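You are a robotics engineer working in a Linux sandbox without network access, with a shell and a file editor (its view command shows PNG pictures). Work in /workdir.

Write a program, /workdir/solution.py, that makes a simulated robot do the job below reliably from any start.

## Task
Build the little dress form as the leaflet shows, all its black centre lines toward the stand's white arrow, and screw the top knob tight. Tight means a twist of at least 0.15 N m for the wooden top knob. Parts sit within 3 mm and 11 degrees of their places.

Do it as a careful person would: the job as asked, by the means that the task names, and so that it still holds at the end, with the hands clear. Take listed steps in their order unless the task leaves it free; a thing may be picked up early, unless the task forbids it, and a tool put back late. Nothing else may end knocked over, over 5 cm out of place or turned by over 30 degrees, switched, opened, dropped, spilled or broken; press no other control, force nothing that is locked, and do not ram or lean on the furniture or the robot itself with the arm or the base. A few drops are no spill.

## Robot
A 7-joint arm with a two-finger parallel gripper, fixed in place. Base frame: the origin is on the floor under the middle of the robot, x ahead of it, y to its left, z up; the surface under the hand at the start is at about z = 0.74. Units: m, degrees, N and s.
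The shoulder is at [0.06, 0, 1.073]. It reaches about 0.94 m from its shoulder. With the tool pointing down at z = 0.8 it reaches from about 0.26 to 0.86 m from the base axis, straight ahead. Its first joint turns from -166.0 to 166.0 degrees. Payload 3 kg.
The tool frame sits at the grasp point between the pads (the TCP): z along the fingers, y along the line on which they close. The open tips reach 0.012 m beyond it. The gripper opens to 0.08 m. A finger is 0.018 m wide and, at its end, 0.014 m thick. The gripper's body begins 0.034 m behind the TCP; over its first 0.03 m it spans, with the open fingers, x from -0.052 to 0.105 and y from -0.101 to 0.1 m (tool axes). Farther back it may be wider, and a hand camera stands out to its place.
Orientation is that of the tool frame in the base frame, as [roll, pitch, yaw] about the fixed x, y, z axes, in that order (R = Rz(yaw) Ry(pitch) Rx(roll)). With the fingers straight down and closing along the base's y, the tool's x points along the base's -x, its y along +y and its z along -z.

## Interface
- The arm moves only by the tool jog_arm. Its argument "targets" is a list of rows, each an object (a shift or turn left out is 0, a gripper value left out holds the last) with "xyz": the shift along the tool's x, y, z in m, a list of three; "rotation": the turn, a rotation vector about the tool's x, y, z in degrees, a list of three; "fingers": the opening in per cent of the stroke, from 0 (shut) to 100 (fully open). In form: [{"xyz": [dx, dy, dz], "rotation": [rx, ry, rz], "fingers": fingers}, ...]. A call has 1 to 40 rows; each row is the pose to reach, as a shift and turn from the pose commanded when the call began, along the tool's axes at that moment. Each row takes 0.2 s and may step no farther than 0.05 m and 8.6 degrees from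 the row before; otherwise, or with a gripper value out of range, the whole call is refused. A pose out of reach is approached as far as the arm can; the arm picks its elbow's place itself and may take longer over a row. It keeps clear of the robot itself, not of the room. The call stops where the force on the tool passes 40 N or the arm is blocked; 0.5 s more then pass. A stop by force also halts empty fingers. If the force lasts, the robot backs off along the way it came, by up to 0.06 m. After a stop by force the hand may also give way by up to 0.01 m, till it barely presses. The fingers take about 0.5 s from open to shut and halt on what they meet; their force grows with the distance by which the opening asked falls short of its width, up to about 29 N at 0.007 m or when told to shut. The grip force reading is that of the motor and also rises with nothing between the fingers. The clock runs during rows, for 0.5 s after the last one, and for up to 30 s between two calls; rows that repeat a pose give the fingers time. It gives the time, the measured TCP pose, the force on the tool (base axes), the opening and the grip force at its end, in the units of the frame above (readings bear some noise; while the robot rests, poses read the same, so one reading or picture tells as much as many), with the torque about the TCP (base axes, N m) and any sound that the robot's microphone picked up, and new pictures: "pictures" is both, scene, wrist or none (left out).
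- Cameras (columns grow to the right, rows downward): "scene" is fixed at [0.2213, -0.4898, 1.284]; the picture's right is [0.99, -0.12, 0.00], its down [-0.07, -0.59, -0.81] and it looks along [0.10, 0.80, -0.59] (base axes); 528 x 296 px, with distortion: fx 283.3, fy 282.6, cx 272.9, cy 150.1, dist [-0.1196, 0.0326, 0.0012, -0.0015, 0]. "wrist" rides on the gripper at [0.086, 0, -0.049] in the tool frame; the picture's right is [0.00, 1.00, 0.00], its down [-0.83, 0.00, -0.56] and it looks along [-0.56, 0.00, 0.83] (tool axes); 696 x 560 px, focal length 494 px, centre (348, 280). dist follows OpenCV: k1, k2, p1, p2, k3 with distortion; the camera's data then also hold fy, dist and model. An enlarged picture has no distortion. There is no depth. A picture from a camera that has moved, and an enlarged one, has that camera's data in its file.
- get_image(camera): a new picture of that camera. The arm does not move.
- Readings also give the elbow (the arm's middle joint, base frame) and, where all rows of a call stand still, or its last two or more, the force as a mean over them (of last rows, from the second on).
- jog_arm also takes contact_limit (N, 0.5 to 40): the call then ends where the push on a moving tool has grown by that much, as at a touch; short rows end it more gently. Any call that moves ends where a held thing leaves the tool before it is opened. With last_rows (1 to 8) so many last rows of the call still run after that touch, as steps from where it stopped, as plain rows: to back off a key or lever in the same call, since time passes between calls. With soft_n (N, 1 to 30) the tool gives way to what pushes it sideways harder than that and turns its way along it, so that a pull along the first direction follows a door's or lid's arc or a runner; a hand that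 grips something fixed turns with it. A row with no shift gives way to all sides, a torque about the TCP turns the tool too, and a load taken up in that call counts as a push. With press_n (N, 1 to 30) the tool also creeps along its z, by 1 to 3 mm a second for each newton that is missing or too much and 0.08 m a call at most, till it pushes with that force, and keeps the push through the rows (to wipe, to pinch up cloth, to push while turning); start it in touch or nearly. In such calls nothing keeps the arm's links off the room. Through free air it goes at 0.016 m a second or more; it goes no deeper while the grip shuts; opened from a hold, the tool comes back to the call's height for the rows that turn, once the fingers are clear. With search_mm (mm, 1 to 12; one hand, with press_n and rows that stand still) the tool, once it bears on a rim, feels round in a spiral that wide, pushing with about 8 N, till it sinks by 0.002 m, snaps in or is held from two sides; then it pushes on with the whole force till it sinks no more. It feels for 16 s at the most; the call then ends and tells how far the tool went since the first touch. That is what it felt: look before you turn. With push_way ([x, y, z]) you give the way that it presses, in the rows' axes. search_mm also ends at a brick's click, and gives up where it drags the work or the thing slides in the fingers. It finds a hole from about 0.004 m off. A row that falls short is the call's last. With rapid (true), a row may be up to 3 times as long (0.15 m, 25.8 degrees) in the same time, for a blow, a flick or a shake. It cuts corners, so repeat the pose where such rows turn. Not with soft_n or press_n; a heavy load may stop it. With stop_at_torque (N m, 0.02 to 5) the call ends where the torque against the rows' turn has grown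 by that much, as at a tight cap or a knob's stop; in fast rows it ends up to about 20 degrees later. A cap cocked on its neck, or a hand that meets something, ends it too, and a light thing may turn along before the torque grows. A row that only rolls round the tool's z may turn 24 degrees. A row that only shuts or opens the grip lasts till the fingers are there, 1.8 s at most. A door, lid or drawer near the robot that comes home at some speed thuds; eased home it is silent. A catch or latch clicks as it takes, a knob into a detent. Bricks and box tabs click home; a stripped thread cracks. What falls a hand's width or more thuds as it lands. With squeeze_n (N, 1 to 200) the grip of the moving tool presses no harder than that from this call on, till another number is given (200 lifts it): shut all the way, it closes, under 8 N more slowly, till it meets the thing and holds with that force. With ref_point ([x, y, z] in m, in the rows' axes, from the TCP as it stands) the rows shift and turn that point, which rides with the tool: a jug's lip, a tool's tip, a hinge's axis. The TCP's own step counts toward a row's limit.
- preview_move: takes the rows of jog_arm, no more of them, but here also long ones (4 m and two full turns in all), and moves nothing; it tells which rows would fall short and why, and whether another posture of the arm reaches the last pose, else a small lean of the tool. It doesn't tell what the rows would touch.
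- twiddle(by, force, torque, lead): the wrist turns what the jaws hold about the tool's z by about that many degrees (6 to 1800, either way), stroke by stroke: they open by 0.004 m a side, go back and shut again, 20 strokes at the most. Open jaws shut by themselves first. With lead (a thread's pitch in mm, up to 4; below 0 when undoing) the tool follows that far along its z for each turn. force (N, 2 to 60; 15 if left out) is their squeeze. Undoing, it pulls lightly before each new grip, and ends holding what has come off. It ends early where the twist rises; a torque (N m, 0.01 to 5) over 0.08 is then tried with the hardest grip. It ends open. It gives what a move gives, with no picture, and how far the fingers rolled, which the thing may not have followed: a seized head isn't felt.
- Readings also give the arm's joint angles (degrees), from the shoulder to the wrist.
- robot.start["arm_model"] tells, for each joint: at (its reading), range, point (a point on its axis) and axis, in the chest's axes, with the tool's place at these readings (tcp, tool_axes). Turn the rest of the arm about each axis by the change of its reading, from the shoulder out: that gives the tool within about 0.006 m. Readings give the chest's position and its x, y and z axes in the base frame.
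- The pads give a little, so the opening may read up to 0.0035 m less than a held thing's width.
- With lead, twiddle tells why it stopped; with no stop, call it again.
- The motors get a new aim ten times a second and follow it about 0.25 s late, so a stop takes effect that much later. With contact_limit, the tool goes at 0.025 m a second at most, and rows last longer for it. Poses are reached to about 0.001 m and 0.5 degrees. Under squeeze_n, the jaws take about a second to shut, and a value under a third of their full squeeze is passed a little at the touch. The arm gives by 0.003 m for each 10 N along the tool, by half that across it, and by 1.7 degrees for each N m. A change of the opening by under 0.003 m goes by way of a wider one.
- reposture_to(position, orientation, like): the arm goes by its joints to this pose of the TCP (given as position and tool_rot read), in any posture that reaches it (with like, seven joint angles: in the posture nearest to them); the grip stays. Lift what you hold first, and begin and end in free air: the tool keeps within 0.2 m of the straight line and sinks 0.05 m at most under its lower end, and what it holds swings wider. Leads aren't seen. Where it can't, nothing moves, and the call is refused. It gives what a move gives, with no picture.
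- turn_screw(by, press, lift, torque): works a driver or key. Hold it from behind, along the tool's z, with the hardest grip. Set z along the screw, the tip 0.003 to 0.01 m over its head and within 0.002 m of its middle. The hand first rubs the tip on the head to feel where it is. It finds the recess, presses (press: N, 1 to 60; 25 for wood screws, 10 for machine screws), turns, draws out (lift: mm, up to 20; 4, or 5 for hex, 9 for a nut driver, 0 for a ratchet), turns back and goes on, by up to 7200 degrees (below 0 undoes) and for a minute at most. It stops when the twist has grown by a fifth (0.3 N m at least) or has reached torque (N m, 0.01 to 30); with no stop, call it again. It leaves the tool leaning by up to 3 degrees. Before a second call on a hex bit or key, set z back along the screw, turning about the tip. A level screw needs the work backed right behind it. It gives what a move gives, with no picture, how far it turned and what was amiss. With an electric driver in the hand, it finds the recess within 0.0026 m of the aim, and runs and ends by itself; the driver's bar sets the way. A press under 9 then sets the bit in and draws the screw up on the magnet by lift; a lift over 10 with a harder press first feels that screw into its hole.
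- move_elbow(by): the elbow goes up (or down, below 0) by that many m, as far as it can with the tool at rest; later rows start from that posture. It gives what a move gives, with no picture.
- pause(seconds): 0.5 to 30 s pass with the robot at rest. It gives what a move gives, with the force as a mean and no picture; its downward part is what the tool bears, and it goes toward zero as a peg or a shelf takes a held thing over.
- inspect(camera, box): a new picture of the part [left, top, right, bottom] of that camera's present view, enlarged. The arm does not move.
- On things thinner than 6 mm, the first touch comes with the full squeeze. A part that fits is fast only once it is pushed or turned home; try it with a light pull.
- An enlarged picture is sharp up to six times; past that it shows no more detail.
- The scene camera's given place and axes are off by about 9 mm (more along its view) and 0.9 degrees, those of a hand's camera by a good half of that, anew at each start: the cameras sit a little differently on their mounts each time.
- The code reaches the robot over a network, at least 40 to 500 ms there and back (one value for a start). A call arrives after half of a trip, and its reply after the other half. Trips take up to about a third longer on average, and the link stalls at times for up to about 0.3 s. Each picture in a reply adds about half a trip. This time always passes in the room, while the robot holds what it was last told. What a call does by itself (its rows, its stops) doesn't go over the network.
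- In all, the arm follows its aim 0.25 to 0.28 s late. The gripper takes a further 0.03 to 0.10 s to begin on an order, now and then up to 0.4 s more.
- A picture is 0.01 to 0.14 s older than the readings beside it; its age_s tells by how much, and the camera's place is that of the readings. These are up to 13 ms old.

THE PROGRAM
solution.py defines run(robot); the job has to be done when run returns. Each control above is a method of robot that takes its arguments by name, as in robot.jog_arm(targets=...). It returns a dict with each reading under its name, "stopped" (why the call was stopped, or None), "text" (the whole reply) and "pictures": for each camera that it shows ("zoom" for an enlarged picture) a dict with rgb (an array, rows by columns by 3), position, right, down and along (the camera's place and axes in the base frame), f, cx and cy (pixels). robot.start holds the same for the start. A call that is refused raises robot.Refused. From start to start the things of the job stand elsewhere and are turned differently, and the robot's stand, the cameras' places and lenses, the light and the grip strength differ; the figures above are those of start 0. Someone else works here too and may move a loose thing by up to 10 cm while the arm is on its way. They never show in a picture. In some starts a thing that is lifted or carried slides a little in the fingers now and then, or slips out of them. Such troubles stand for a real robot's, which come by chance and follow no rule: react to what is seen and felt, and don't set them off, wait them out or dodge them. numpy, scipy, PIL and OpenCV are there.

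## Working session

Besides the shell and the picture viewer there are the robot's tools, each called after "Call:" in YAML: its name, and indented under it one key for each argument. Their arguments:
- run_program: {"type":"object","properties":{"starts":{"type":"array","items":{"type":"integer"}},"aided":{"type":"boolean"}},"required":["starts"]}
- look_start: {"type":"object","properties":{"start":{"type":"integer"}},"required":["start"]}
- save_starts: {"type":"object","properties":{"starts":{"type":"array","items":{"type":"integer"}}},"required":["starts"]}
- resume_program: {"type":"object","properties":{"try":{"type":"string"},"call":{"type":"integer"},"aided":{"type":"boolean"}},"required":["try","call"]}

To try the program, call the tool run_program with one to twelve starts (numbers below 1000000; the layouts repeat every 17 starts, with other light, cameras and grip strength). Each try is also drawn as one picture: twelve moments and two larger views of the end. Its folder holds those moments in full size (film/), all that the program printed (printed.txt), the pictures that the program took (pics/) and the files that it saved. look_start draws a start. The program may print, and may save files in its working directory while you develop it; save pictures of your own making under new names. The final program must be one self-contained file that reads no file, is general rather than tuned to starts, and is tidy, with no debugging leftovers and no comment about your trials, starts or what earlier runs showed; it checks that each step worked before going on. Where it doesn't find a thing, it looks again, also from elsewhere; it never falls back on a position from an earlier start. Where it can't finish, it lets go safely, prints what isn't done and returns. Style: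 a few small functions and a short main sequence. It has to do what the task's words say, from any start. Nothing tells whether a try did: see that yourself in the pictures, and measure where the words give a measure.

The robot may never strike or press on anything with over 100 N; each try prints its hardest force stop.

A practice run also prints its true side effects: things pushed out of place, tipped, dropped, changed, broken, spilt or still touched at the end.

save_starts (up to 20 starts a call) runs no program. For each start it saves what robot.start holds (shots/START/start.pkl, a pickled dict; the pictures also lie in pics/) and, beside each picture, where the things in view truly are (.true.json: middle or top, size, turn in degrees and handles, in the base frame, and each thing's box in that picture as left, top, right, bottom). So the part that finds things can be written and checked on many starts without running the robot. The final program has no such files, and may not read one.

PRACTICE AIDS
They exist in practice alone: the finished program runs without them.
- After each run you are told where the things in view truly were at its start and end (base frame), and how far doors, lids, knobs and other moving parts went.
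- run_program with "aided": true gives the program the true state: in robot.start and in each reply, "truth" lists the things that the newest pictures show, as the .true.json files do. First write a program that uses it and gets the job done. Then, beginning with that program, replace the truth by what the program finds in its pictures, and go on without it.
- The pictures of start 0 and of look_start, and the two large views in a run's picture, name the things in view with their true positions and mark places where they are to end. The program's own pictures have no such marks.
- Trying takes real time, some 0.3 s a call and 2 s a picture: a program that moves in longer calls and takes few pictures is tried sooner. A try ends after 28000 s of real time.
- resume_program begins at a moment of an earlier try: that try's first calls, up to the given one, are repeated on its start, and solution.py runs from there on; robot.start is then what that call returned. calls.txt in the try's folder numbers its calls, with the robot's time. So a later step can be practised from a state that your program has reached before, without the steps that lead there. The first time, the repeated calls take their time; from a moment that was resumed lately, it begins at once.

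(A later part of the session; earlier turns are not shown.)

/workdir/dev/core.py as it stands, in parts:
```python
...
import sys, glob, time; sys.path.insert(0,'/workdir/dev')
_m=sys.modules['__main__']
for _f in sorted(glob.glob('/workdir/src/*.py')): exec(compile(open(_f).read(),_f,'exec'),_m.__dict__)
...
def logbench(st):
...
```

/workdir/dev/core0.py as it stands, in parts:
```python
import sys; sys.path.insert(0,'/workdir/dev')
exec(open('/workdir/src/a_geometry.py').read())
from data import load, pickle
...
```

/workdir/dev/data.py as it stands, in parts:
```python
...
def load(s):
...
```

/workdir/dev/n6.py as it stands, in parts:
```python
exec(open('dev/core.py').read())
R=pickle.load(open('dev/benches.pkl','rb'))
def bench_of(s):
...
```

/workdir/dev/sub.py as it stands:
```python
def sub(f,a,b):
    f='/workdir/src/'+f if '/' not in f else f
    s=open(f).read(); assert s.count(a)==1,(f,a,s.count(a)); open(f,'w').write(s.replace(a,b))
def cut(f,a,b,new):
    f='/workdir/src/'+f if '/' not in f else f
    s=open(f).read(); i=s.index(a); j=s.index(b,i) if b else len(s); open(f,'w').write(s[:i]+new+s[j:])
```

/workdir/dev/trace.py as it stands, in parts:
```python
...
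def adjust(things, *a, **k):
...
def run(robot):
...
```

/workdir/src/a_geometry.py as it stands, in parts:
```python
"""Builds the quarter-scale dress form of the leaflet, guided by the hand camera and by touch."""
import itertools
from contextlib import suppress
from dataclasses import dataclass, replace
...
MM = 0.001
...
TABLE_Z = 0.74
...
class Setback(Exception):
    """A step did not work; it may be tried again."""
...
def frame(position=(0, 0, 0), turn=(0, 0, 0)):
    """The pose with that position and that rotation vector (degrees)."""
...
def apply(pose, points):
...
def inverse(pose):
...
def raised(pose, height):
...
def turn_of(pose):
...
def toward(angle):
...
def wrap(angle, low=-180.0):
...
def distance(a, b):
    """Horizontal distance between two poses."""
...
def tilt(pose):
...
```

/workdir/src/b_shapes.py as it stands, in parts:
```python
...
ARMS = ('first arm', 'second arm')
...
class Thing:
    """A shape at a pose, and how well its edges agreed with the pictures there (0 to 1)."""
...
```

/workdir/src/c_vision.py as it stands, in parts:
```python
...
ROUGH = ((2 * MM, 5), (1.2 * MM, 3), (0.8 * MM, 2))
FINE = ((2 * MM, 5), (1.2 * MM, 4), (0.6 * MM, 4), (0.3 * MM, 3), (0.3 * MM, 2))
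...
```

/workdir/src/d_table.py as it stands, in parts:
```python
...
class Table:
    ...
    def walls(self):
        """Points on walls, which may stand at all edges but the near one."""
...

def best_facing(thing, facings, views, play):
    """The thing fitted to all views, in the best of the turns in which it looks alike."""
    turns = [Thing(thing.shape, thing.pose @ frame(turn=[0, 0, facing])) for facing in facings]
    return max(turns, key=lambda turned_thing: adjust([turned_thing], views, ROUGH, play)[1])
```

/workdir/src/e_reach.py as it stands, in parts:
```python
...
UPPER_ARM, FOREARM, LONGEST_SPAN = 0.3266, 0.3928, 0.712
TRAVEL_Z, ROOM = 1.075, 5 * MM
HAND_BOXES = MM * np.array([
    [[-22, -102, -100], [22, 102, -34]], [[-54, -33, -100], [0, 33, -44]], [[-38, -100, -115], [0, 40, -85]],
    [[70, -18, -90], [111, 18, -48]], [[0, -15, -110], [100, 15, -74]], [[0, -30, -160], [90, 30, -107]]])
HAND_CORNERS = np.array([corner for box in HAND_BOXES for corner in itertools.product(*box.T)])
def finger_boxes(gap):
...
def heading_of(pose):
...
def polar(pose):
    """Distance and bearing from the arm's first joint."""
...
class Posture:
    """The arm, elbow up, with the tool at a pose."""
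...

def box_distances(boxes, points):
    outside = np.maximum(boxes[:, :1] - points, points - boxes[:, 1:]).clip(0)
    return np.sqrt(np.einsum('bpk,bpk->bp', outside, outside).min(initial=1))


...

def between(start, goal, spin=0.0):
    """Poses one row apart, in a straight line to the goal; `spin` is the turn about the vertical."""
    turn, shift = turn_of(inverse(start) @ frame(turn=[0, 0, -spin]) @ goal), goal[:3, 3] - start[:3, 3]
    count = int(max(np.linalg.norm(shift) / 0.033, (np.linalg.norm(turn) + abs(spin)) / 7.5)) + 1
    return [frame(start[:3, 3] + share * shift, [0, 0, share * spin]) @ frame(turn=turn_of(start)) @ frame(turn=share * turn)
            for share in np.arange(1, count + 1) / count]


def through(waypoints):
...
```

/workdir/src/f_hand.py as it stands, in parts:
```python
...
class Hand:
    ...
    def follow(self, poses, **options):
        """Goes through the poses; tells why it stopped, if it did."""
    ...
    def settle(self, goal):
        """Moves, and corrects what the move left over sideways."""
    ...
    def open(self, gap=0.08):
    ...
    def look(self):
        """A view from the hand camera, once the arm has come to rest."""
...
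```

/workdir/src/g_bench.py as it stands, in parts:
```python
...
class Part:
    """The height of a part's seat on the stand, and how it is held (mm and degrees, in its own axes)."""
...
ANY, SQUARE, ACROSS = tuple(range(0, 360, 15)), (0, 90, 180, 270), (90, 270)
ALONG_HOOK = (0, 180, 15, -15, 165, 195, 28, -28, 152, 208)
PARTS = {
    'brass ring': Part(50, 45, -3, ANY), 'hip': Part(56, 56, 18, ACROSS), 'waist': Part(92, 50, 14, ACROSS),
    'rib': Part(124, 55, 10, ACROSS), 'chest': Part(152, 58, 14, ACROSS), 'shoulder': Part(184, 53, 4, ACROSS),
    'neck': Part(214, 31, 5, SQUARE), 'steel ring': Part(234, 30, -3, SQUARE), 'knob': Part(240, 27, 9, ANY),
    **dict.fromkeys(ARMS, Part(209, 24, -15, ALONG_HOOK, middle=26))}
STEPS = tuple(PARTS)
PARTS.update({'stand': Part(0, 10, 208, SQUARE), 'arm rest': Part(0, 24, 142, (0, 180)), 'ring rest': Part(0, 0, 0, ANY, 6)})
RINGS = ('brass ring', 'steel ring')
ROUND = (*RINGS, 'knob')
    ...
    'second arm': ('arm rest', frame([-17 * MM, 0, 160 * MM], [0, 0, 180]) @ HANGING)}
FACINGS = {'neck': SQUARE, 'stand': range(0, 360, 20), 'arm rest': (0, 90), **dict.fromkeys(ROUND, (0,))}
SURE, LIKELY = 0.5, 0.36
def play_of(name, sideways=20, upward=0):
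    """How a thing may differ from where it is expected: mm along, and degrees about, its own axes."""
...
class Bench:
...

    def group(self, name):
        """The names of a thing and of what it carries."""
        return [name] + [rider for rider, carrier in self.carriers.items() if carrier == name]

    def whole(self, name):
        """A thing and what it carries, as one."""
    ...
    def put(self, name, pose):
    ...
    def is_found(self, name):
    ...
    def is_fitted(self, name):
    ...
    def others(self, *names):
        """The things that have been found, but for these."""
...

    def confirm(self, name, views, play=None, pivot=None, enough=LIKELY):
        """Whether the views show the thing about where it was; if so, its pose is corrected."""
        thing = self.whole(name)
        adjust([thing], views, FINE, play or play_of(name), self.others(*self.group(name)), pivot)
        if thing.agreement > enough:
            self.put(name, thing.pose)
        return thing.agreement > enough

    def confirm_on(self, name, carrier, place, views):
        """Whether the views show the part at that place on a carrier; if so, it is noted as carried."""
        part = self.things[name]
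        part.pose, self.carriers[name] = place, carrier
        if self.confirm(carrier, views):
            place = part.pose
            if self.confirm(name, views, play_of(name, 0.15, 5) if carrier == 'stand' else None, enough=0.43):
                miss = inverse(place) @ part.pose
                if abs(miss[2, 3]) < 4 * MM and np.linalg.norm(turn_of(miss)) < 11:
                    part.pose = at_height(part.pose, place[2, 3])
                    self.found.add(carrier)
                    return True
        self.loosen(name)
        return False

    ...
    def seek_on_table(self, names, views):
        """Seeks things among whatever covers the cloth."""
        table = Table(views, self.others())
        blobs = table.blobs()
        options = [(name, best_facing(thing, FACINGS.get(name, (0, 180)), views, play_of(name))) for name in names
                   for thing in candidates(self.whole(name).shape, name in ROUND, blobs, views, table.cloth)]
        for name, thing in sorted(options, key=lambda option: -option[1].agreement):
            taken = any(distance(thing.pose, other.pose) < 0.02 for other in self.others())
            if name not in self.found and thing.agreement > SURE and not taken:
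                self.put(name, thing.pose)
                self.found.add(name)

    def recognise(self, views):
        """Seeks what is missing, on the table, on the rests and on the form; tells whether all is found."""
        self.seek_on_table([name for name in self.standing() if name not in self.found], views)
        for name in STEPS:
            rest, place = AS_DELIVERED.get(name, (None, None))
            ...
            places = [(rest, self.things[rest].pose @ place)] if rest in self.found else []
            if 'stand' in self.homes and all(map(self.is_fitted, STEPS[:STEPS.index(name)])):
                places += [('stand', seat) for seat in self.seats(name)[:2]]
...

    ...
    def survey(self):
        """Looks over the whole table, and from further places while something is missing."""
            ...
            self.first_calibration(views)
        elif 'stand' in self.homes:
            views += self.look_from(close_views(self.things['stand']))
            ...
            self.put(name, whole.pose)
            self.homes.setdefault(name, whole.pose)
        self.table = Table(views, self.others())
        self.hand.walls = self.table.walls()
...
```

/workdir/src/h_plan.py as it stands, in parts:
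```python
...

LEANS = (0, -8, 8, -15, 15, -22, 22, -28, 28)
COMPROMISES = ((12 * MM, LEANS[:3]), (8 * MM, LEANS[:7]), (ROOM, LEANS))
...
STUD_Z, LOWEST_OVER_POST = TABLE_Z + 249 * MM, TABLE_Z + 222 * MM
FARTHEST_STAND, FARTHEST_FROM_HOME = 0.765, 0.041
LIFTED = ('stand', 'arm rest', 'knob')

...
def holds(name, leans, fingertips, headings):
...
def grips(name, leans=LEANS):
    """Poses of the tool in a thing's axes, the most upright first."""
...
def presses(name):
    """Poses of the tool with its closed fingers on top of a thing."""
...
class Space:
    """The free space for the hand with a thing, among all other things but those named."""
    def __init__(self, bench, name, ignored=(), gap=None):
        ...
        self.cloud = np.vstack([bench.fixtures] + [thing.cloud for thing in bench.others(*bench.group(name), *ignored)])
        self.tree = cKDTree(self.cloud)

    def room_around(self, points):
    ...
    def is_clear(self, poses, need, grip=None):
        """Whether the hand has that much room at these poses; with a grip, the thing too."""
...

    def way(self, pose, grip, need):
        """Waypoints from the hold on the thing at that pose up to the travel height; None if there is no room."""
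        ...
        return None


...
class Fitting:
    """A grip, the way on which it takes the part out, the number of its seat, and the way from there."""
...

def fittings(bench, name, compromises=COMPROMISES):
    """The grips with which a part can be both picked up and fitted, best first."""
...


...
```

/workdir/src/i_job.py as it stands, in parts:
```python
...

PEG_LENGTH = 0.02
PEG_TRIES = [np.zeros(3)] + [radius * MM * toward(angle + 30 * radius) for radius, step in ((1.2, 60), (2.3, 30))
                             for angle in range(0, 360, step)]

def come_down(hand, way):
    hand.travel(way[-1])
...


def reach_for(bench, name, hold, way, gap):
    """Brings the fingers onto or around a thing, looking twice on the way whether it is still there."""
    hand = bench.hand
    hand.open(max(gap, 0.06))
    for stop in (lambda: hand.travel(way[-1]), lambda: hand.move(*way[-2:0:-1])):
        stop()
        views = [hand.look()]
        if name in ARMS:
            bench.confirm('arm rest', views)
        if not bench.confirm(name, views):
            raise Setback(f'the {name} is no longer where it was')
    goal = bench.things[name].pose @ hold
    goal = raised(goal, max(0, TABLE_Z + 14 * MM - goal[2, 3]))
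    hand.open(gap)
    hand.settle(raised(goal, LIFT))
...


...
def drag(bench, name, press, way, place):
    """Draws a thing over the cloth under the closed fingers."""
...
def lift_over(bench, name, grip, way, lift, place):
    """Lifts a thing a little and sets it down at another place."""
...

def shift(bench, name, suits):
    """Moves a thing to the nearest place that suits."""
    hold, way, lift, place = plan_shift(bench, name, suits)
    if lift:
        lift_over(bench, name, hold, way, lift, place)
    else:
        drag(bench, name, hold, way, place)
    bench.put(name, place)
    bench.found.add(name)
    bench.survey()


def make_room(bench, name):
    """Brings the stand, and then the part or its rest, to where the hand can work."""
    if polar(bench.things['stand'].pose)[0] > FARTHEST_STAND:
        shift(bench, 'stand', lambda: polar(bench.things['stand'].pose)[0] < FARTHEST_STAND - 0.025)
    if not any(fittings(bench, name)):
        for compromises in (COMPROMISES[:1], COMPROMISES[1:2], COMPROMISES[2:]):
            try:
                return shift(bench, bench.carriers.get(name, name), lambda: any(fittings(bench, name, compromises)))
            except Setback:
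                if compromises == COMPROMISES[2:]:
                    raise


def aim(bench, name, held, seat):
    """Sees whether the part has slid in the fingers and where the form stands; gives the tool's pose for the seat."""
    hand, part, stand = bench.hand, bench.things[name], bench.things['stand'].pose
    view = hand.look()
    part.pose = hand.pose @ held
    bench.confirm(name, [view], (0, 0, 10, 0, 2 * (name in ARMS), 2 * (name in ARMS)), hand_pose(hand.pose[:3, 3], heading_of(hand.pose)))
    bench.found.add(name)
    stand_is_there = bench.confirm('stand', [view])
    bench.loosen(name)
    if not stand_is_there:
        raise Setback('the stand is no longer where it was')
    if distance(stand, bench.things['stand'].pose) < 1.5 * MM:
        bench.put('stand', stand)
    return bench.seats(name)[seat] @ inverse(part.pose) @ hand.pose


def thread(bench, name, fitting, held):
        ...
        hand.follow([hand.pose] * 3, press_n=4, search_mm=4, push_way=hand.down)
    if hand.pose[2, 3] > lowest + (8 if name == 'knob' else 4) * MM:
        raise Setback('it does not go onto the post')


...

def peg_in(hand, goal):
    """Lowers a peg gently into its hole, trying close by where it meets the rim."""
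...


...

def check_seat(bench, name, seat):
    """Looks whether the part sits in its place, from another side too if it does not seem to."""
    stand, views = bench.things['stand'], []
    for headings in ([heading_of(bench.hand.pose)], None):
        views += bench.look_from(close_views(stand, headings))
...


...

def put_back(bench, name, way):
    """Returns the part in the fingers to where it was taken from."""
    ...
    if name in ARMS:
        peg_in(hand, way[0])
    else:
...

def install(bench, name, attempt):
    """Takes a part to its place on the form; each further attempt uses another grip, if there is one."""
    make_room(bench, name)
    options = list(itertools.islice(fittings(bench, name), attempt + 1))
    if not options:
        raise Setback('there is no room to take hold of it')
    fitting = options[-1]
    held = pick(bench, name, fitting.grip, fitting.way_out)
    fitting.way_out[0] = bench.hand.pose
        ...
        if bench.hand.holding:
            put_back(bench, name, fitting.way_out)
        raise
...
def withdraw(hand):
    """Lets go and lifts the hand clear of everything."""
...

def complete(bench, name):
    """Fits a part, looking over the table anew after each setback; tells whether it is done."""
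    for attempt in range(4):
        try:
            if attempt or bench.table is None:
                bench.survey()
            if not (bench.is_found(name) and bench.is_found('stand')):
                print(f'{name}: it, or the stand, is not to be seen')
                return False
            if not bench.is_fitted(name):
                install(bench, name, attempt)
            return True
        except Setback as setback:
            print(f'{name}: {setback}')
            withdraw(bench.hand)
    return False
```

View /workdir/m.png

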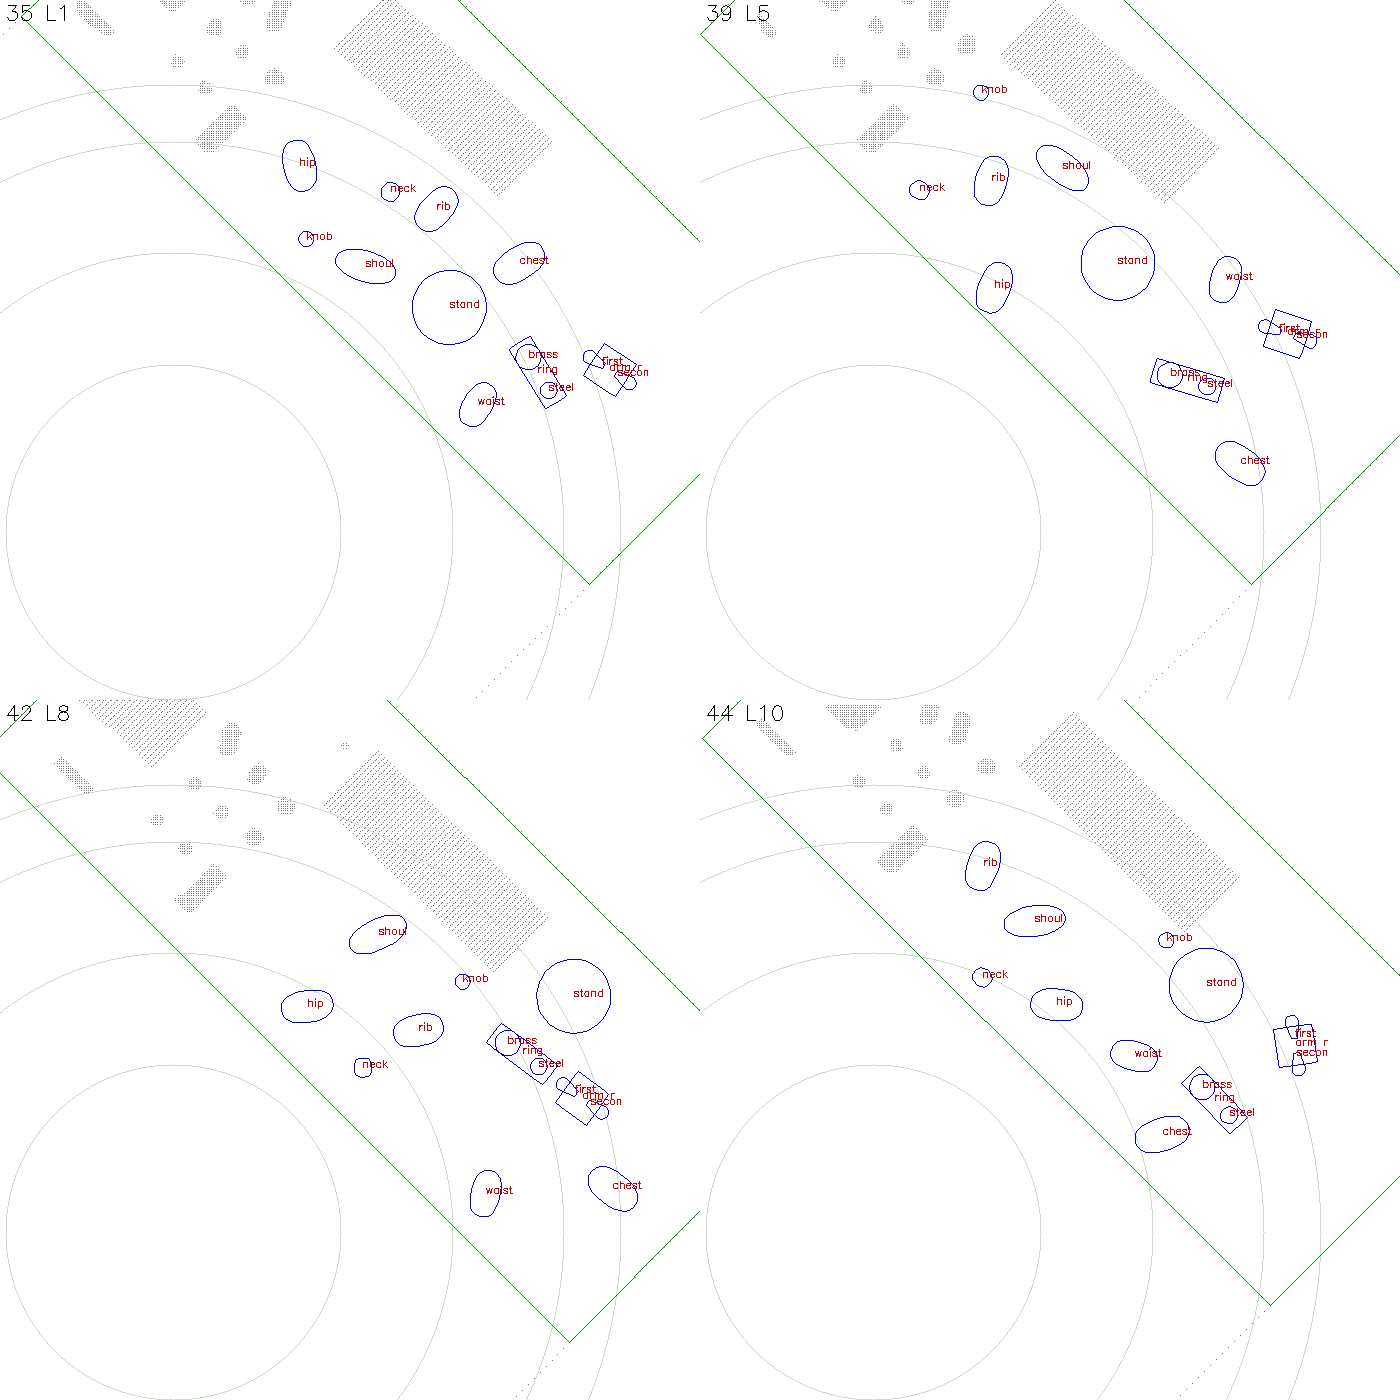

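```bash
cd /workdir && cp -r src dev/src_v1 && cat > /tmp/e1.py <<'EOF'
exec(open('/workdir/dev/sub.py').read())
sub('a_geometry.py','import itertools\n','import copy\nimport itertools\n')
# ---- bench
sub('g_bench.py',"ALONG_HOOK = (0, 180, 15, -15, 165, 195, 28, -28, 152, 208)","TOWARD_PEG = (180, 165, 195, 152, 208)")
sub('g_bench.py',"Part(209, 24, -15, ALONG_HOOK, middle=26)","Part(209, 24, -28, TOWARD_PEG, middle=26)")
sub('g_bench.py',"FACINGS = {'neck': SQUARE, 'stand': range(0, 360, 20), 'arm rest': (0, 90), **dict.fromkeys(ROUND, (0,))}",
"""FACINGS = {**dict.fromkeys(PARTS, (0, 180)), **dict.fromkeys(ROUND + ARMS, (0,)),
           'neck': SQUARE, 'stand': range(0, 360, 20), 'arm rest': (0, 90)}""")
sub('g_bench.py',"FACINGS.get(name, (0, 180))","FACINGS[name]")
sub('g_bench.py',"""    def group(self, name):""","""    def copy(self):
        twin = copy.copy(self)
        twin.things = {name: replace(thing) for name, thing in self.things.items()}
        twin.carriers, twin.found = dict(self.carriers), set(self.found)
        return twin

    def group(self, name):""")
cut('g_bench.py',"    def confirm(self","    def confirm_on",'''    def confirm(self, name, views, play=None, pivot=None, enough=LIKELY, facings=(0,)):
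        """Whether the views show the thing about where it was; if so, its pose is corrected."""
        thing = best_facing(self.whole(name), facings, views, FINE, play or play_of(name), self.others(*self.group(name)), pivot)
        if thing.agreement > enough:
            self.put(name, thing.pose)
        return thing.agreement > enough

''')
sub('g_bench.py',"if self.confirm(name, views, play_of(name, 0.15, 5) if carrier == 'stand' else None, enough=0.43):",
 "if self.confirm(name, views, play_of(name, 0.15, 5) if carrier == 'stand' else None, facings=FACINGS[name]):")
sub('g_bench.py',"FACINGS[name], views, play_of(name))","FACINGS[name], views, ROUGH, play_of(name))")
sub('g_bench.py',"if 'stand' in self.homes and all(","if self.table and all(")
sub('g_bench.py',"elif 'stand' in self.homes:","elif self.table:")
sub('g_bench.py',"            self.homes.setdefault(name, whole.pose)\n","")
cut('d_table.py',"def best_facing",None,'''def best_facing(thing, facings, *fit):
    """The thing adjusted to the views, in the best of the turns in which it looks alike."""
    turns = [Thing(thing.shape, thing.pose @ frame(turn=[0, 0, facing])) for facing in facings]
    return max(turns, key=lambda turned_thing: adjust([turned_thing], *fit)[1])
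''')
# ---- plan
sub('h_plan.py',"LEANS = (0, -8, 8, -15, 15, -22, 22, -28, 28)","LEANS = (0, -8, 8, -15, 15, -22, 22, -28, 28, -35, 35, -42, 42)")
sub('h_plan.py',"FARTHEST_STAND, FARTHEST_FROM_HOME = 0.765, 0.041\n","")
cut('h_plan.py',"def fittings(",None,'''def ways_in(bench, space, grip, need):
    """The numbers of the seats to which a grip can bring a part, each with its way."""
    seats = sorted(enumerate(bench.seats(space.name)), key=lambda option: abs(Posture(option[1] @ grip).last_joint + 120))
    for number, seat in seats:
        short = 0 if space.name in ARMS else max(0, LOWEST_OVER_POST - (seat @ grip)[2, 3])
        if way := space.way(raised(seat, short), grip, need):
            yield number, way


def seat_space(bench, name):
    return Space(bench, name, [] if name in ARMS else bench.group('stand'))


def fittings(bench, name, compromises=COMPROMISES):
    """The grips with which a part can be both picked up and fitted, best first."""
    pick, fit = Space(bench, name, ['ring rest'] if name in RINGS else []), seat_space(bench, name)
    for need, leans in compromises:
        for grip in grips(name, [0] if name == 'knob' else leans):
            if way_out := pick.way(bench.things[name].pose, grip, need):
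                for number, way_in in itertools.islice(ways_in(bench, fit, grip, need), 1):
                    yield Fitting(grip, way_out, number, way_in)


def shifting_holds(bench, name):
    """The holds with which a thing can be shifted, each with its way, best first."""
    space = Space(bench, name, gap=None if name in LIFTED else 0)
    for need, hold in itertools.product((0.012, ROOM), grips(name) if name in LIFTED else presses(name)):
        if way := space.way(bench.things[name].pose, hold, need):
            yield hold, way


def is_stuck(bench, name):
    """Whether a part cannot be fitted, and shifting it would not help either."""
    if any(fittings(bench, name)):
        return False
    space = seat_space(bench, name)
    return not (any(shifting_holds(bench, bench.carriers.get(name, name)))
                and any(any(ways_in(bench, space, grip, ROOM)) for grip in grips(name)))


def stand_suits(bench, farthest, excused=0):
    """Whether the hand can work at the stand, and the growing form leaves it room to take each part."""
    stand, later = bench.things['stand'], bench.copy()
    if polar(stand.pose)[0] > farthest or np.linalg.norm(bench.hand.walls[:, :2] - stand.place[:2], axis=1).min() < 0.125:
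        return False
    for name in itertools.filterfalse(bench.is_fitted, STEPS):
        excused -= bench.is_found(name) and is_stuck(later, name)
        if excused < 0:
            return False
        later.things[name].pose, later.carriers[name] = later.seats(name)[0], 'stand'
    return True


def other_places(bench, name):
    """Free places on the table for a thing, the nearest first."""
    pose, space = bench.things[name].pose, Space(bench, name)
    for radius, angle, turn in itertools.product(np.arange(0.02, 0.35, 0.02), ANY, (0, 20, -20) if name == 'arm rest' else [0]):
        place = frame(radius * toward(polar(pose)[1] + 180 + angle)) @ pose @ frame(turn=[0, 0, turn])
        points = apply(place, space.load)
        if bench.table.holds(points) and space.room_around(points) > (0.03 if name == 'stand' else 0.012):
            yield place


def plan_shift(bench, name, suits):
    """How to shift a thing to the nearest place that suits: the hold, its way, the lift and the place; or None."""
    start, space, later = bench.things[name].pose, Space(bench, name, gap=None if name in LIFTED else 0), bench.copy()
    options = list(itertools.islice(shifting_holds(bench, name), 8))
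    for place in other_places(bench, name) if options else []:
        plans = ((hold, way, lift, place) for hold, way in options if space.way(place, hold, ROOM)
                 for lift in ((0.012, 0.028, 0.055) if name in LIFTED else [0])
                 if space.is_clear(through([raised(start @ hold, lift), raised(place @ hold, lift)]), ROOM, hold))
        later.put(name, place)
        if (plan := next(plans, None)) and suits(later):
            return plan
    return None
''')
# ---- job
cut('i_job.py',"PEG_TRIES = ","def come_down","\n\n")
cut('i_job.py',"def reach_for","    goal = raised(goal, max",'''def reach_for(bench, name, hold, way, gap):
    """Brings the fingers onto or around a thing, after a close look whether it still lies as it did."""
    hand = bench.hand
    hand.open(max(gap, 0.06))
    come_down(hand, way)
    views = [hand.look()]
    if name in ARMS:
        bench.confirm('arm rest', views)
    if not bench.confirm(name, views, facings=FACINGS[name] if name in STEPS else (0,)):
        raise Setback(f'the {name} is no longer where it was')
    goal = bench.things[name].pose @ hold
    if abs(wrap(heading_of(goal) - heading_of(hand.pose))) > 20:
        raise Setback(f'the {name} faces another way')
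''')
cut('i_job.py',"def shift(","def aim",'''def shift(bench, name, suits):
    """Moves a thing to the nearest place that suits; tells whether there is one."""
    plan = plan_shift(bench, name, suits)
    if plan:
        hold, way, lift, place = plan
        bench.homes.setdefault(name, bench.things[name].pose)
        if lift:
            lift_over(bench, name, hold, way, lift, place)
        else:
            drag(bench, name, hold, way, place)
        bench.put(name, place)
        bench.found.add(name)
        bench.survey()
    return bool(plan)


def place_stand(bench):
    """Moves the stand by its post, if it is too far off or in the way of a part."""
    for excused in range(0 if bench.is_fitted('shoulder') else 3):
        if stand_suits(bench, 0.765, excused) or shift(bench, 'stand', lambda later: stand_suits(later, 0.72, excused)):
            return


def make_room(bench, name):
    """Shifts a part, or its rest, if the hand cannot take it where it is."""
    for _ in range(3):
        if any(fittings(bench, name)):
            return
        if not any(shift(bench, bench.carriers.get(name, name), lambda later: any(fittings(later, name, [compromise])))
                   for compromise in COMPROMISES):
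            break
    raise Setback('there is no room to take hold of it')


def is_home(bench, name):
    pose, home = bench.things[name].pose, bench.homes.get(name, bench.things[name].pose)
    return distance(pose, home) < 0.035 and abs(wrap(2 * turn_of(inverse(home) @ pose)[2])) < 2 * 22


def bring_home(bench, name):
    """Returns a rest that had to be shifted far."""
    if not is_home(bench, name):
        shift(bench, name, lambda later: is_home(later, name))
        if not is_home(bench, name):
            raise Setback('it is not back in its place')


''')
sub('i_job.py',"(0, 0, 10, 0, 2 * (name in ARMS), 2 * (name in ARMS))","(0, 0, 10, 0, 0, 0)")
sub('i_job.py',"""        bench.put('stand', stand)
""","""        bench.put('stand', stand)
    if name in ARMS:
        bench.confirm('shoulder', [view], (0.2, 0.2, 0, 0, 0, 3))
""")
sub('i_job.py',"""    if hand.pose[2, 3] > lowest + (8 if name == 'knob' else 4) * MM:""","""    if (hand.pose[2, 3] - goal[2, 3]) / MM > max(8, SQUARE_POST_TOP - PARTS[name].seat):""")
sub('i_job.py',"PEG_LENGTH = 0.02\n","PEG_LENGTH, SQUARE_POST_TOP = 0.02, 224\n")
cut('i_job.py',"def peg_in","def check_seat",'''def peg_in(hand, goal, hole):
    """Feels a peg into its hole, and rocks it there till it is home."""
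    held, pivot = inverse(goal) @ hole, raised(hole, -4 * MM)
    hand.settle(raised(goal, PEG_LENGTH + 3 * MM))
    hand.follow([hand.pose] * 3, press_n=4, search_mm=4, push_way=hand.down)
    for rocking in (-4, -4, 12, None):
        left = (hand.pose @ held)[2, 3] - hole[2, 3]
        if left > PEG_LENGTH - 4 * MM or (rocking is None and left > PEG_LENGTH / 2):
            raise Setback('its peg does not go into the hole')
        if left < 2 * MM or rocking is None:
            return
        hand.follow([pivot @ frame(turn=[0, angle, 0]) @ inverse(pivot) @ hand.pose for angle in np.linspace(0, rocking, 20)],
                    press_n=4, push_way=hand.down)


def hang(bench, name, fitting, held):
    come_down(bench.hand, fitting.way_in)
    goal = aim(bench, name, held, fitting.seat)
    peg_in(bench.hand, goal, bench.seats(name)[fitting.seat])


''')
sub('i_job.py',"for headings in ([heading_of(bench.hand.pose)], None):","for headings in [None] if name in ARMS else ([heading_of(bench.hand.pose)], None):")
sub('i_job.py',"def put_back(bench, name, way):","def put_back(bench, name, way, held):")
sub('i_job.py',"peg_in(hand, way[0])","peg_in(hand, way[0], way[0] @ held)")
sub('i_job.py',"put_back(bench, name, fitting.way_out)","put_back(bench, name, fitting.way_out, held)")
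sub('i_job.py',"""    options = list(itertools.islice(fittings(bench, name), attempt + 1))
    if not options:
        raise Setback('there is no room to take hold of it')
    fitting = options[-1]
""","""    *_, fitting = itertools.islice(fittings(bench, name), attempt + 1)
""")
cut('i_job.py',"def complete",None,'''def complete(bench, name):
    """Fits a part or returns a rest, looking over the table anew after each setback; tells whether it is done."""
    for attempt in range(6):
        try:
            if attempt or bench.table is None:
                bench.survey()
                if bench.is_found('stand'):
                    place_stand(bench)
            if not (bench.is_found(name) and bench.is_found('stand')):
                print(f'{name}: it, or the stand, is not to be seen')
                return False
            if name in RESTS:
                bring_home(bench, name)
            elif not bench.is_fitted(name):
                install(bench, name, attempt)
            return True
        except Setback as setback:
            print(f'{name}: {setback}')
            withdraw(bench.hand)
    return False
''')
sub('g_bench.py',"RINGS = ('brass ring', 'steel ring')","RINGS, RESTS = ('brass ring', 'steel ring'), ('arm rest', 'ring rest')")
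sub('z_run.py',"    withdraw(bench.hand)\n","    for rest in RESTS:\n        if not is_home(bench, rest) and not complete(bench, rest):\n            print(f'Not done: the {rest} is not back in its place.')\n    withdraw(bench.hand)\n")
EOF
python3 /tmp/e1.py && cat > dev/n4.py <<'EOF'
exec(open('dev/core.py').read())
R=pickle.load(open('dev/benches.pkl','rb'))
def bench_of(s):
    st,tb,fx=R[s]; b=logbench(st); b.table=tb; b.fixtures=fx; b.hand.walls=tb.walls(); return b
def lean(g): return f'{-np.degrees(np.arcsin(g[2,0])):.0f}'
def shift(b,name,suits):
    t0=time.time(); plan=plan_shift(b,name,suits); p=b.things[name].pose
    if not plan: b.o.append(f'[no shift {name} {time.time()-t0:.0f}s]'); return False
    hold,way,lift,place=plan; b.homes.setdefault(name,p)
    b.o.append(f'[shift {name} {distance(p,place)*1e3:.0f}mm turn {turn_of(inverse(p)@place)[2]:.0f} lean {lean(hold)} lift {lift} {time.time()-t0:.0f}s]'); b.put(name,place); return True
def play(b,s):
    b.o=o=[]; t0=time.time(); place_stand(b)
    for n in STEPS:
        try: make_room(b,n)
        except Setback as e: o.append(f'!!{n}')
        p=next(fittings(b,n),None)
        if p and (tilt(p.grip)>1 or n in ARMS): o.append(f'{n[:6]}:{lean(p.grip)}'+(f'h{heading_of(p.grip)%360:.0f}' if n in ARMS else ''))
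        b.things[n].pose=b.seats(n)[p.seat if p else 0]; b.carriers[n]='stand'; b.found.discard(n)
    for r in RESTS:
        try: bring_home(b,r)
        except Setback as e: o.append(f'!!home {r}')
    print(s,f'L{s%17} {time.time()-t0:.0f}s',' '.join(o),flush=True)
def one(s): play(bench_of(s),s)
if __name__=='__main__':
  with Pool(2) as p: p.map(one,list(map(int,sys.argv[1:])) or range(34,51),1)
EOF
time timeout 560 python3 dev/n4.py
```

```text
35 L1 114s [shift stand 20mm turn 0 lean 0 lift 0.012 20s] [no shift chest 5s] [no shift chest 6s] [no shift chest 7s] !!chest first :8h180 [no shift arm rest 40s] [shift arm rest 100mm turn -20 lean -22 lift 0.012 23s] second:15h165 [shift arm rest 80mm turn 20 lean -15 lift 0.012 6s]
34 L0 166s [shift stand 60mm turn 0 lean 0 lift 0.012 157s] should:-28 first :8h180 second:8h180
37 L3 16s [shift shoulder 20mm turn 0 lean 0 lift 0 5s] should:-8 first :8h180 second:8h180
38 L4 11s first :8h180 second:8h180
39 L5 192s [no shift waist 21s] [no shift waist 25s] [no shift waist 29s] !!waist [shift shoulder 20mm turn 0 lean 0 lift 0 1s] [shift knob 20mm turn 0 lean -8 lift 0.012 0s] first :8h180 [no shift arm rest 68s] [shift arm rest 80mm turn -20 lean -15 lift 0.012 36s] second:15h180 [shift arm rest 60mm turn -0 lean -8 lift 0.012 5s]
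40 L6 147s [no shift arm rest 126s] [shift arm rest 20mm turn -20 lean 0 lift 0.012 9s] first :15h195 second:8h180
real	9m20.013s
user	0m0.645s
sys	0m0.232s
```

```bash
cd /workdir && cat > dev/n7.py <<'EOF'
exec(open('dev/n4.py').read().split("if __name__")[0])
def one(s):
    b=bench_of(s); o=[]; t0=time.time()
    for n in STEPS:
        if not any(fittings(b,n)):
            sp=seat_space(b,n)
            o.append(f"{n}: holds {any(shifting_holds(b,b.carriers.get(n,n)))} seat {[lean(g)+'h%.0f'%(heading_of(g)%360) for g in grips(n) if any(ways_in(b,sp,g,ROOM))][:(20 if n in ARMS else 1)]}")
        b.things[n].pose=b.seats(n)[0]; b.carriers[n]='stand'
    print(s,f'L{s%17} {time.time()-t0:.0f}s r={polar(b.things["stand"].pose)[0]:.3f}',o,flush=True)
with Pool(2) as p: p.map(one,range(34,51),1)
import cProfile,pstats
b=bench_of(39); cProfile.run("plan_shift(b,'waist',lambda l:any(fittings(l,'waist',COMPROMISES[:1])))",'/tmp/prof'); pstats.Stats('/tmp/prof').sort_stats('cumtime').print_stats(16)
print(len(b.fixtures),{n:len(t.cloud) for n,t in b.things.items()})
EOF
timeout 500 python3 dev/n7.py 2>&1 | cut -c1-260
```

```text
35 L1 4s r=0.635 ["chest: holds False seat ['0h90']", "second arm: holds True seat ['8h180', '8h165', '8h195', '15h180', '15h165', '15h195', '15h152', '15h208', '22h180', '22h165', '22h195', '22h152', '22h208', '28h180', '28h165', '28h195', '28h152', '28h208',
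34 L0 6s r=0.370 ['second arm: holds True seat []']
37 L3 3s r=0.587 ["shoulder: holds True seat ['0h90']"]
38 L4 2s r=0.475 []
39 L5 6s r=0.649 ["waist: holds True seat ['0h270']", "shoulder: holds True seat ['0h270']", "knob: holds True seat ['0h0']", "second arm: holds True seat ['8h165', '15h180', '15h165', '15h152']"]
36 L2 14s r=0.796 ["waist: holds True seat ['8h90']", "chest: holds True seat ['8h90']", "knob: holds True seat ['-8h0']"]
40 L6 4s r=0.688 ["first arm: holds True seat ['8h180', '8h165', '8h195', '15h180', '15h165', '15h195', '15h152', '15h208', '22h180', '22h165', '22h195', '22h152', '22h208', '28h180', '28h165', '28h195', '28h152', '28h208', '35h180', '35h165']"]
41 L7 4s r=0.425 ["second arm: holds True seat ['8h180', '8h165', '15h180', '15h165', '15h195', '15h152', '22h180', '22h165', '22h195', '22h152', '28h180', '28h165', '28h195', '28h152', '35h180', '35h165', '35h195', '42h180', '42h165', '42h195']"]
43 L9 6s r=0.589 ["shoulder: holds True seat ['0h90']", "second arm: holds True seat ['8h180', '8h165', '8h195', '15h180', '15h165', '15h195', '15h152', '15h208', '22h180', '22h165', '22h195', '22h152', '22h208', '28h180', '28h165', '28h195', '28h152', '28h208
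44 L10 11s r=0.740 ["knob: holds True seat ['0h0']", "first arm: holds True seat ['8h180', '8h165', '8h195', '15h180', '15h165', '15h195', '15h152', '15h208', '22h180', '22h165', '22h195', '22h152', '22h208', '28h180', '28h165', '28h195', '28h152', '28h208', '
45 L11 2s r=0.533 []
42 L8 23s r=0.830 ["shoulder: holds True seat ['15h90']", "steel ring: holds True seat ['-15h0']", "knob: holds True seat ['-15h0']", "second arm: holds True seat ['8h180', '8h165', '8h195', '15h180', '15h165', '15h195', '15h152', '15h208', '22h180', '22h165',
46 L12 3s r=0.585 []
48 L14 4s r=0.599 ["waist: holds True seat ['0h90']"]
47 L13 5s r=0.693 []
49 L15 3s r=0.658 ["shoulder: holds True seat ['0h90']"]
50 L16 4s r=0.484 []
Tue Dec 22 18:51:07 2026    /tmp/prof

         4268332 function calls (4268197 primitive calls) in 26.194 seconds

   Ordered by: cumulative time
   List reduced from 177 to 16 due to restriction <16>

   ncalls  tottime  percall  cumtime  percall filename:lineno(function)
        1    0.000    0.000   26.194   26.194 {built-in method builtins.exec}
        1    0.000    0.000   26.193   26.193 <string>:1(<module>)
        1    0.002    0.002   26.193   26.193 /workdir/src/h_plan.py:136(plan_shift)
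     1719    0.028    0.000   21.731    0.013 /workdir/src/h_plan.py:52(way)
     2228    0.740    0.000   21.631    0.010 /workdir/src/h_plan.py:43(is_clear)
      202    0.000    0.000   19.945    0.099 {built-in method builtins.next}
      268    0.007    0.000   19.945    0.074 /workdir/src/h_plan.py:141(<genexpr>)
     1188    0.016    0.000   18.654    0.016 {built-in method builtins.all}
     5425    0.074    0.000   18.642    0.003 /workdir/src/h_plan.py:48(<genexpr>)
     4237    2.879    0.001   13.804    0.003 /workdir/src/e_reach.py:72(clearance)
    10503    1.520    0.000    5.023    0.000 /workdir/src/e_reach.py:40(__init__)
       66    0.000    0.000    4.901    0.074 <string>:1(<lambda>)
       66    0.029    0.000    4.901    0.074 {built-in method builtins.any}
       66    0.002    0.000    4.872    0.074 /workdir/src/h_plan.py:86(fittings)
     3454    4.413    0.001    4.682    0.001 /workdir/src/h_plan.py:40(room_around)
    99839    4.384    0.000    4.384    0.000 {method 'reduce' of 'numpy.ufunc' objects}


8442 {'brass ring': 136, 'hip': 693, 'waist': 564, 'rib': 554, 'chest': 659, 'shoulder': 770, 'neck': 189, 'steel ring': 80, 'knob': 213, 'stand': 1540, 'ring rest': 178, 'arm rest': 1126, 'first arm': 739, 'second arm': 739}
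```

```bash
cd /workdir && cat > /tmp/e2.py <<'EOF'
exec(open('/workdir/dev/sub.py').read())
sub('g_bench.py',"TOWARD_PEG = (180, 165, 195, 152, 208)","ALONG_HOOK = (180, 165, 195, 0, 15, -15, 152, 208, 28, -28)")
sub('g_bench.py',"-28, TOWARD_PEG","-28, ALONG_HOOK")
cut('e_reach.py',"def box_distances","def between",'''def box_distance(boxes, points):
    """The least distance between the boxes and the points, as far as it is under FAR."""
    low, high = boxes[:, 0].min(0) - FAR, boxes[:, 1].max(0) + FAR
    for axis in range(3):
        points = points[(points[:, axis] > low[axis]) & (points[:, axis] < high[axis])]
    outside = np.maximum(boxes[:, :1] - points, points - boxes[:, 1:]).clip(0)
    return np.sqrt(np.einsum('bpk,bpk->bp', outside, outside).min(initial=1))


def clearances(pose, gap, cloud):
    """How far each part of hand and arm stays from the points and the table; the fingers may come nearer by ROOM."""
    posture = Posture(pose)
    yield apply(pose, HAND_CORNERS)[:, 2].min() - TABLE_Z if posture.possible else -1.0
    local = apply(inverse(pose), cloud)
    yield box_distance(HAND_BOXES, local)
    yield (box_distance(finger_boxes(gap), local) or -ROOM) + ROOM
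    high = cloud[cloud[:, 2] > pose[2, 3]]
    for start, end, radius in posture.capsules:
        along, offsets = end - start, high - start
        offsets -= (offsets @ along / (along @ along)).clip(0, 1)[:, None] * along
        yield np.sqrt(np.einsum('pk,pk->p', offsets, offsets).min(initial=1)) - radius


def clearance(pose, gap, cloud):
    return min(clearances(pose, gap, cloud))


''')
sub('e_reach.py',"TRAVEL_Z, ROOM = 1.075, 5 * MM","TRAVEL_Z, ROOM, FAR = 1.075, 5 * MM, 0.031")
cut('h_plan.py',"        self.tree = ","    def way(",'''        self.cloud = self.cloud[np.argsort(self.cloud[:, 2])]
        self.tree = cKDTree(self.cloud, balanced_tree=False)

    def room_around(self, points):
        return self.tree.query(points, distance_upper_bound=FAR)[0].min()

    def is_clear(self, poses, need, grip=None):
        """Whether the hand has that much room at these poses; with a grip, the thing too."""
        for pose in poses:
            cloud = self.cloud[np.searchsorted(self.cloud[:, 2], pose[2, 3] - 0.03 - 0.0012 * tilt(pose)):]
            if any(room < need for room in clearances(pose, self.gap, cloud)):
                return False
            if grip is not None and self.room_around(apply(pose @ inverse(grip), self.load)) < need - 2 * MM:
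                return False
        return True

''')
cut('h_plan.py',"def shifting_holds",None,'''def is_seatable(bench, name):
    space = seat_space(bench, name)
    return any(any(ways_in(bench, space, grip, ROOM)) for grip in grips(name, leans_for(name, LEANS)))


def stand_suits(bench, farthest, excused=0):
    """Whether the hand can work at the stand, and the growing form leaves it room to take each part near by."""
    stand, later = bench.things['stand'], bench.copy()
    if polar(stand.pose)[0] > farthest or np.linalg.norm(bench.hand.walls[:, :2] - stand.place[:2], axis=1).min() < 0.125:
        return False
    for name in itertools.filterfalse(bench.is_fitted, STEPS):
        is_near = bench.is_found(name) and distance(bench.things[name].pose, stand.pose) < 0.2
        excused -= not (any(fittings(later, name, COMPROMISES[1:])) if is_near else is_seatable(later, name))
        if excused < 0:
            return False
        later.things[name].pose, later.carriers[name] = later.seats(name)[0], 'stand'
    return True


def other_places(bench, space):
    """Free places on the table for a thing, the nearest first."""
    name, pose = space.name, bench.things[space.name].pose
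    for radius in (0.02, 0.04, 0.06, 0.08, 0.1, 0.13, 0.16, 0.2, 0.24, 0.28, 0.33):
        for angle, turn in itertools.product(ANY[::1 if radius > 0.07 else 2], (0, 20, -20) if name == 'arm rest' else [0]):
            place = frame(radius * toward(polar(pose)[1] + 180 + angle)) @ pose @ frame(turn=[0, 0, turn])
            points = apply(place, space.load)
            if bench.table.holds(points) and space.room_around(points) > (0.03 if name == 'stand' else 0.012):
                yield place


def plan_shift(bench, name, suits):
    """How to shift a thing to the nearest place that suits: the hold, its way, the lift and the place; or None."""
    start, space, later = bench.things[name].pose, Space(bench, name, gap=None if name in LIFTED else 0), bench.copy()
    options = ((hold, space.way(start, hold, need)) for need in (0.012, ROOM)
               for hold in (grips(name) if name in LIFTED else presses(name)))
    options = list(itertools.islice(((hold, way) for hold, way in options if way), 6))
    for place in other_places(bench, space) if options else []:
        later.put(name, place)
        for (hold, way), lift in itertools.product(options if suits(later) else [], (0.012, 0.028, 0.055) if name in LIFTED else [0]):
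            path = through([raised(start @ hold, lift), raised(place @ hold, lift)])
            if space.is_clear(path, ROOM, hold) and space.way(place, hold, ROOM):
                return hold, way, lift, place
    return None
''')
sub('h_plan.py',"grips(name, [0] if name == 'knob' else leans)","grips(name, leans_for(name, leans))")
sub('h_plan.py',"def seat_space",'''def leans_for(name, leans):
    return [0] if name == 'knob' else leans


def seat_space''')
sub('i_job.py',"for compromise in COMPROMISES):","for compromise in COMPROMISES[1:]):")
EOF
python3 /tmp/e2.py;  time timeout 560 python3 dev/n4.py
```

```text
34 L0 18s [shift stand 60mm turn 0 lean 0 lift 0.012 10s] should:-28 first :8h180 second:8h180
35 L1 24s [shift stand 60mm turn 0 lean 0 lift 0.012 5s] brass :-8 [no shift chest 0s] [no shift chest 0s] !!chest first :8h180 [shift arm rest 100mm turn -20 lean -22 lift 0.012 13s] second:15h165 [shift arm rest 80mm turn 20 lean -8 lift 0.012 0s]
37 L3 4s [shift stand 20mm turn -0 lean 0 lift 0.012 1s] should:-42 first :8h180 second:8h180
38 L4 3s first :8h180 second:8h180
39 L5 43s [shift stand 20mm turn -0 lean 0 lift 0.012 0s] [no shift waist 9s] [shift waist 80mm turn 0 lean 0 lift 0 3s] waist:-42 [shift shoulder 20mm turn 0 lean 0 lift 0 0s] [shift knob 20mm turn 0 lean -8 lift 0.012 0s] first :8h180 [shift arm rest 80mm turn -20 lean -15 lift 0.012 24s] second:15h180 [shift arm rest 60mm turn -0 lean -8 lift 0.012 0s]
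40 L6 9s [shift stand 20mm turn 0 lean 0 lift 0.012 1s] first :8h180 second:8h180
41 L7 348s brass :-8 waist:-8 steel :-15 first :8h180 [no shift arm rest 333s] [shift arm rest 20mm turn 0 lean 0 lift 0.012 1s] second:8h195
42 L8 10s [shift stand 330mm turn 0 lean 15 lift 0.028 1s] waist:8 [shift ring rest 40mm turn 0 lean -15 lift 0 1s] steel :-8 first :8h180 [shift arm rest 20mm turn -20 lean 0 lift 0.012 2s] second:15h165 [shift ring rest 20mm turn 0 lean -15 lift 0 1s]
43 L9 10s [shift stand 40mm turn -0 lean 0 lift 0.012 2s] chest:22 [shift shoulder 40mm turn 0 lean 0 lift 0 0s] should:-8 first :8h180 [shift arm rest 20mm turn -20 lean 0 lift 0.012 2s] second:8h180
44 L10 12s [no shift stand 1s] [shift stand 40mm turn 0 lean 0 lift 0.012 1s] [no shift knob 1s] [no shift knob 1s] !!knob [shift arm rest 60mm turn 20 lean -42 lift 0.012 5s] first :8h180 second:8h180 [shift arm rest 40mm turn 0 lean -8 lift 0.012 0s]
45 L11 4s waist:-8 first :8h180 second:8h180
46 L12 6s first :15h152 second:8h180
47 L13 8s first :15h165 second:8h195
48 L14 7s [shift stand 40mm turn -0 lean 0 lift 0.012 2s] [shift waist 20mm turn 0 lean 0 lift 0 0s] waist:-8 first :8h180 second:15h165
49 L15 4s [no shift stand 0s] [shift shoulder 20mm turn -0 lean 0 lift 0 0s] should:-8 first :8h180 second:8h180
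50 L16 5s rib:-8 first :8h180 second:15h208
real	9m20.011s
user	0m0.656s
sys	0m0.092s
```

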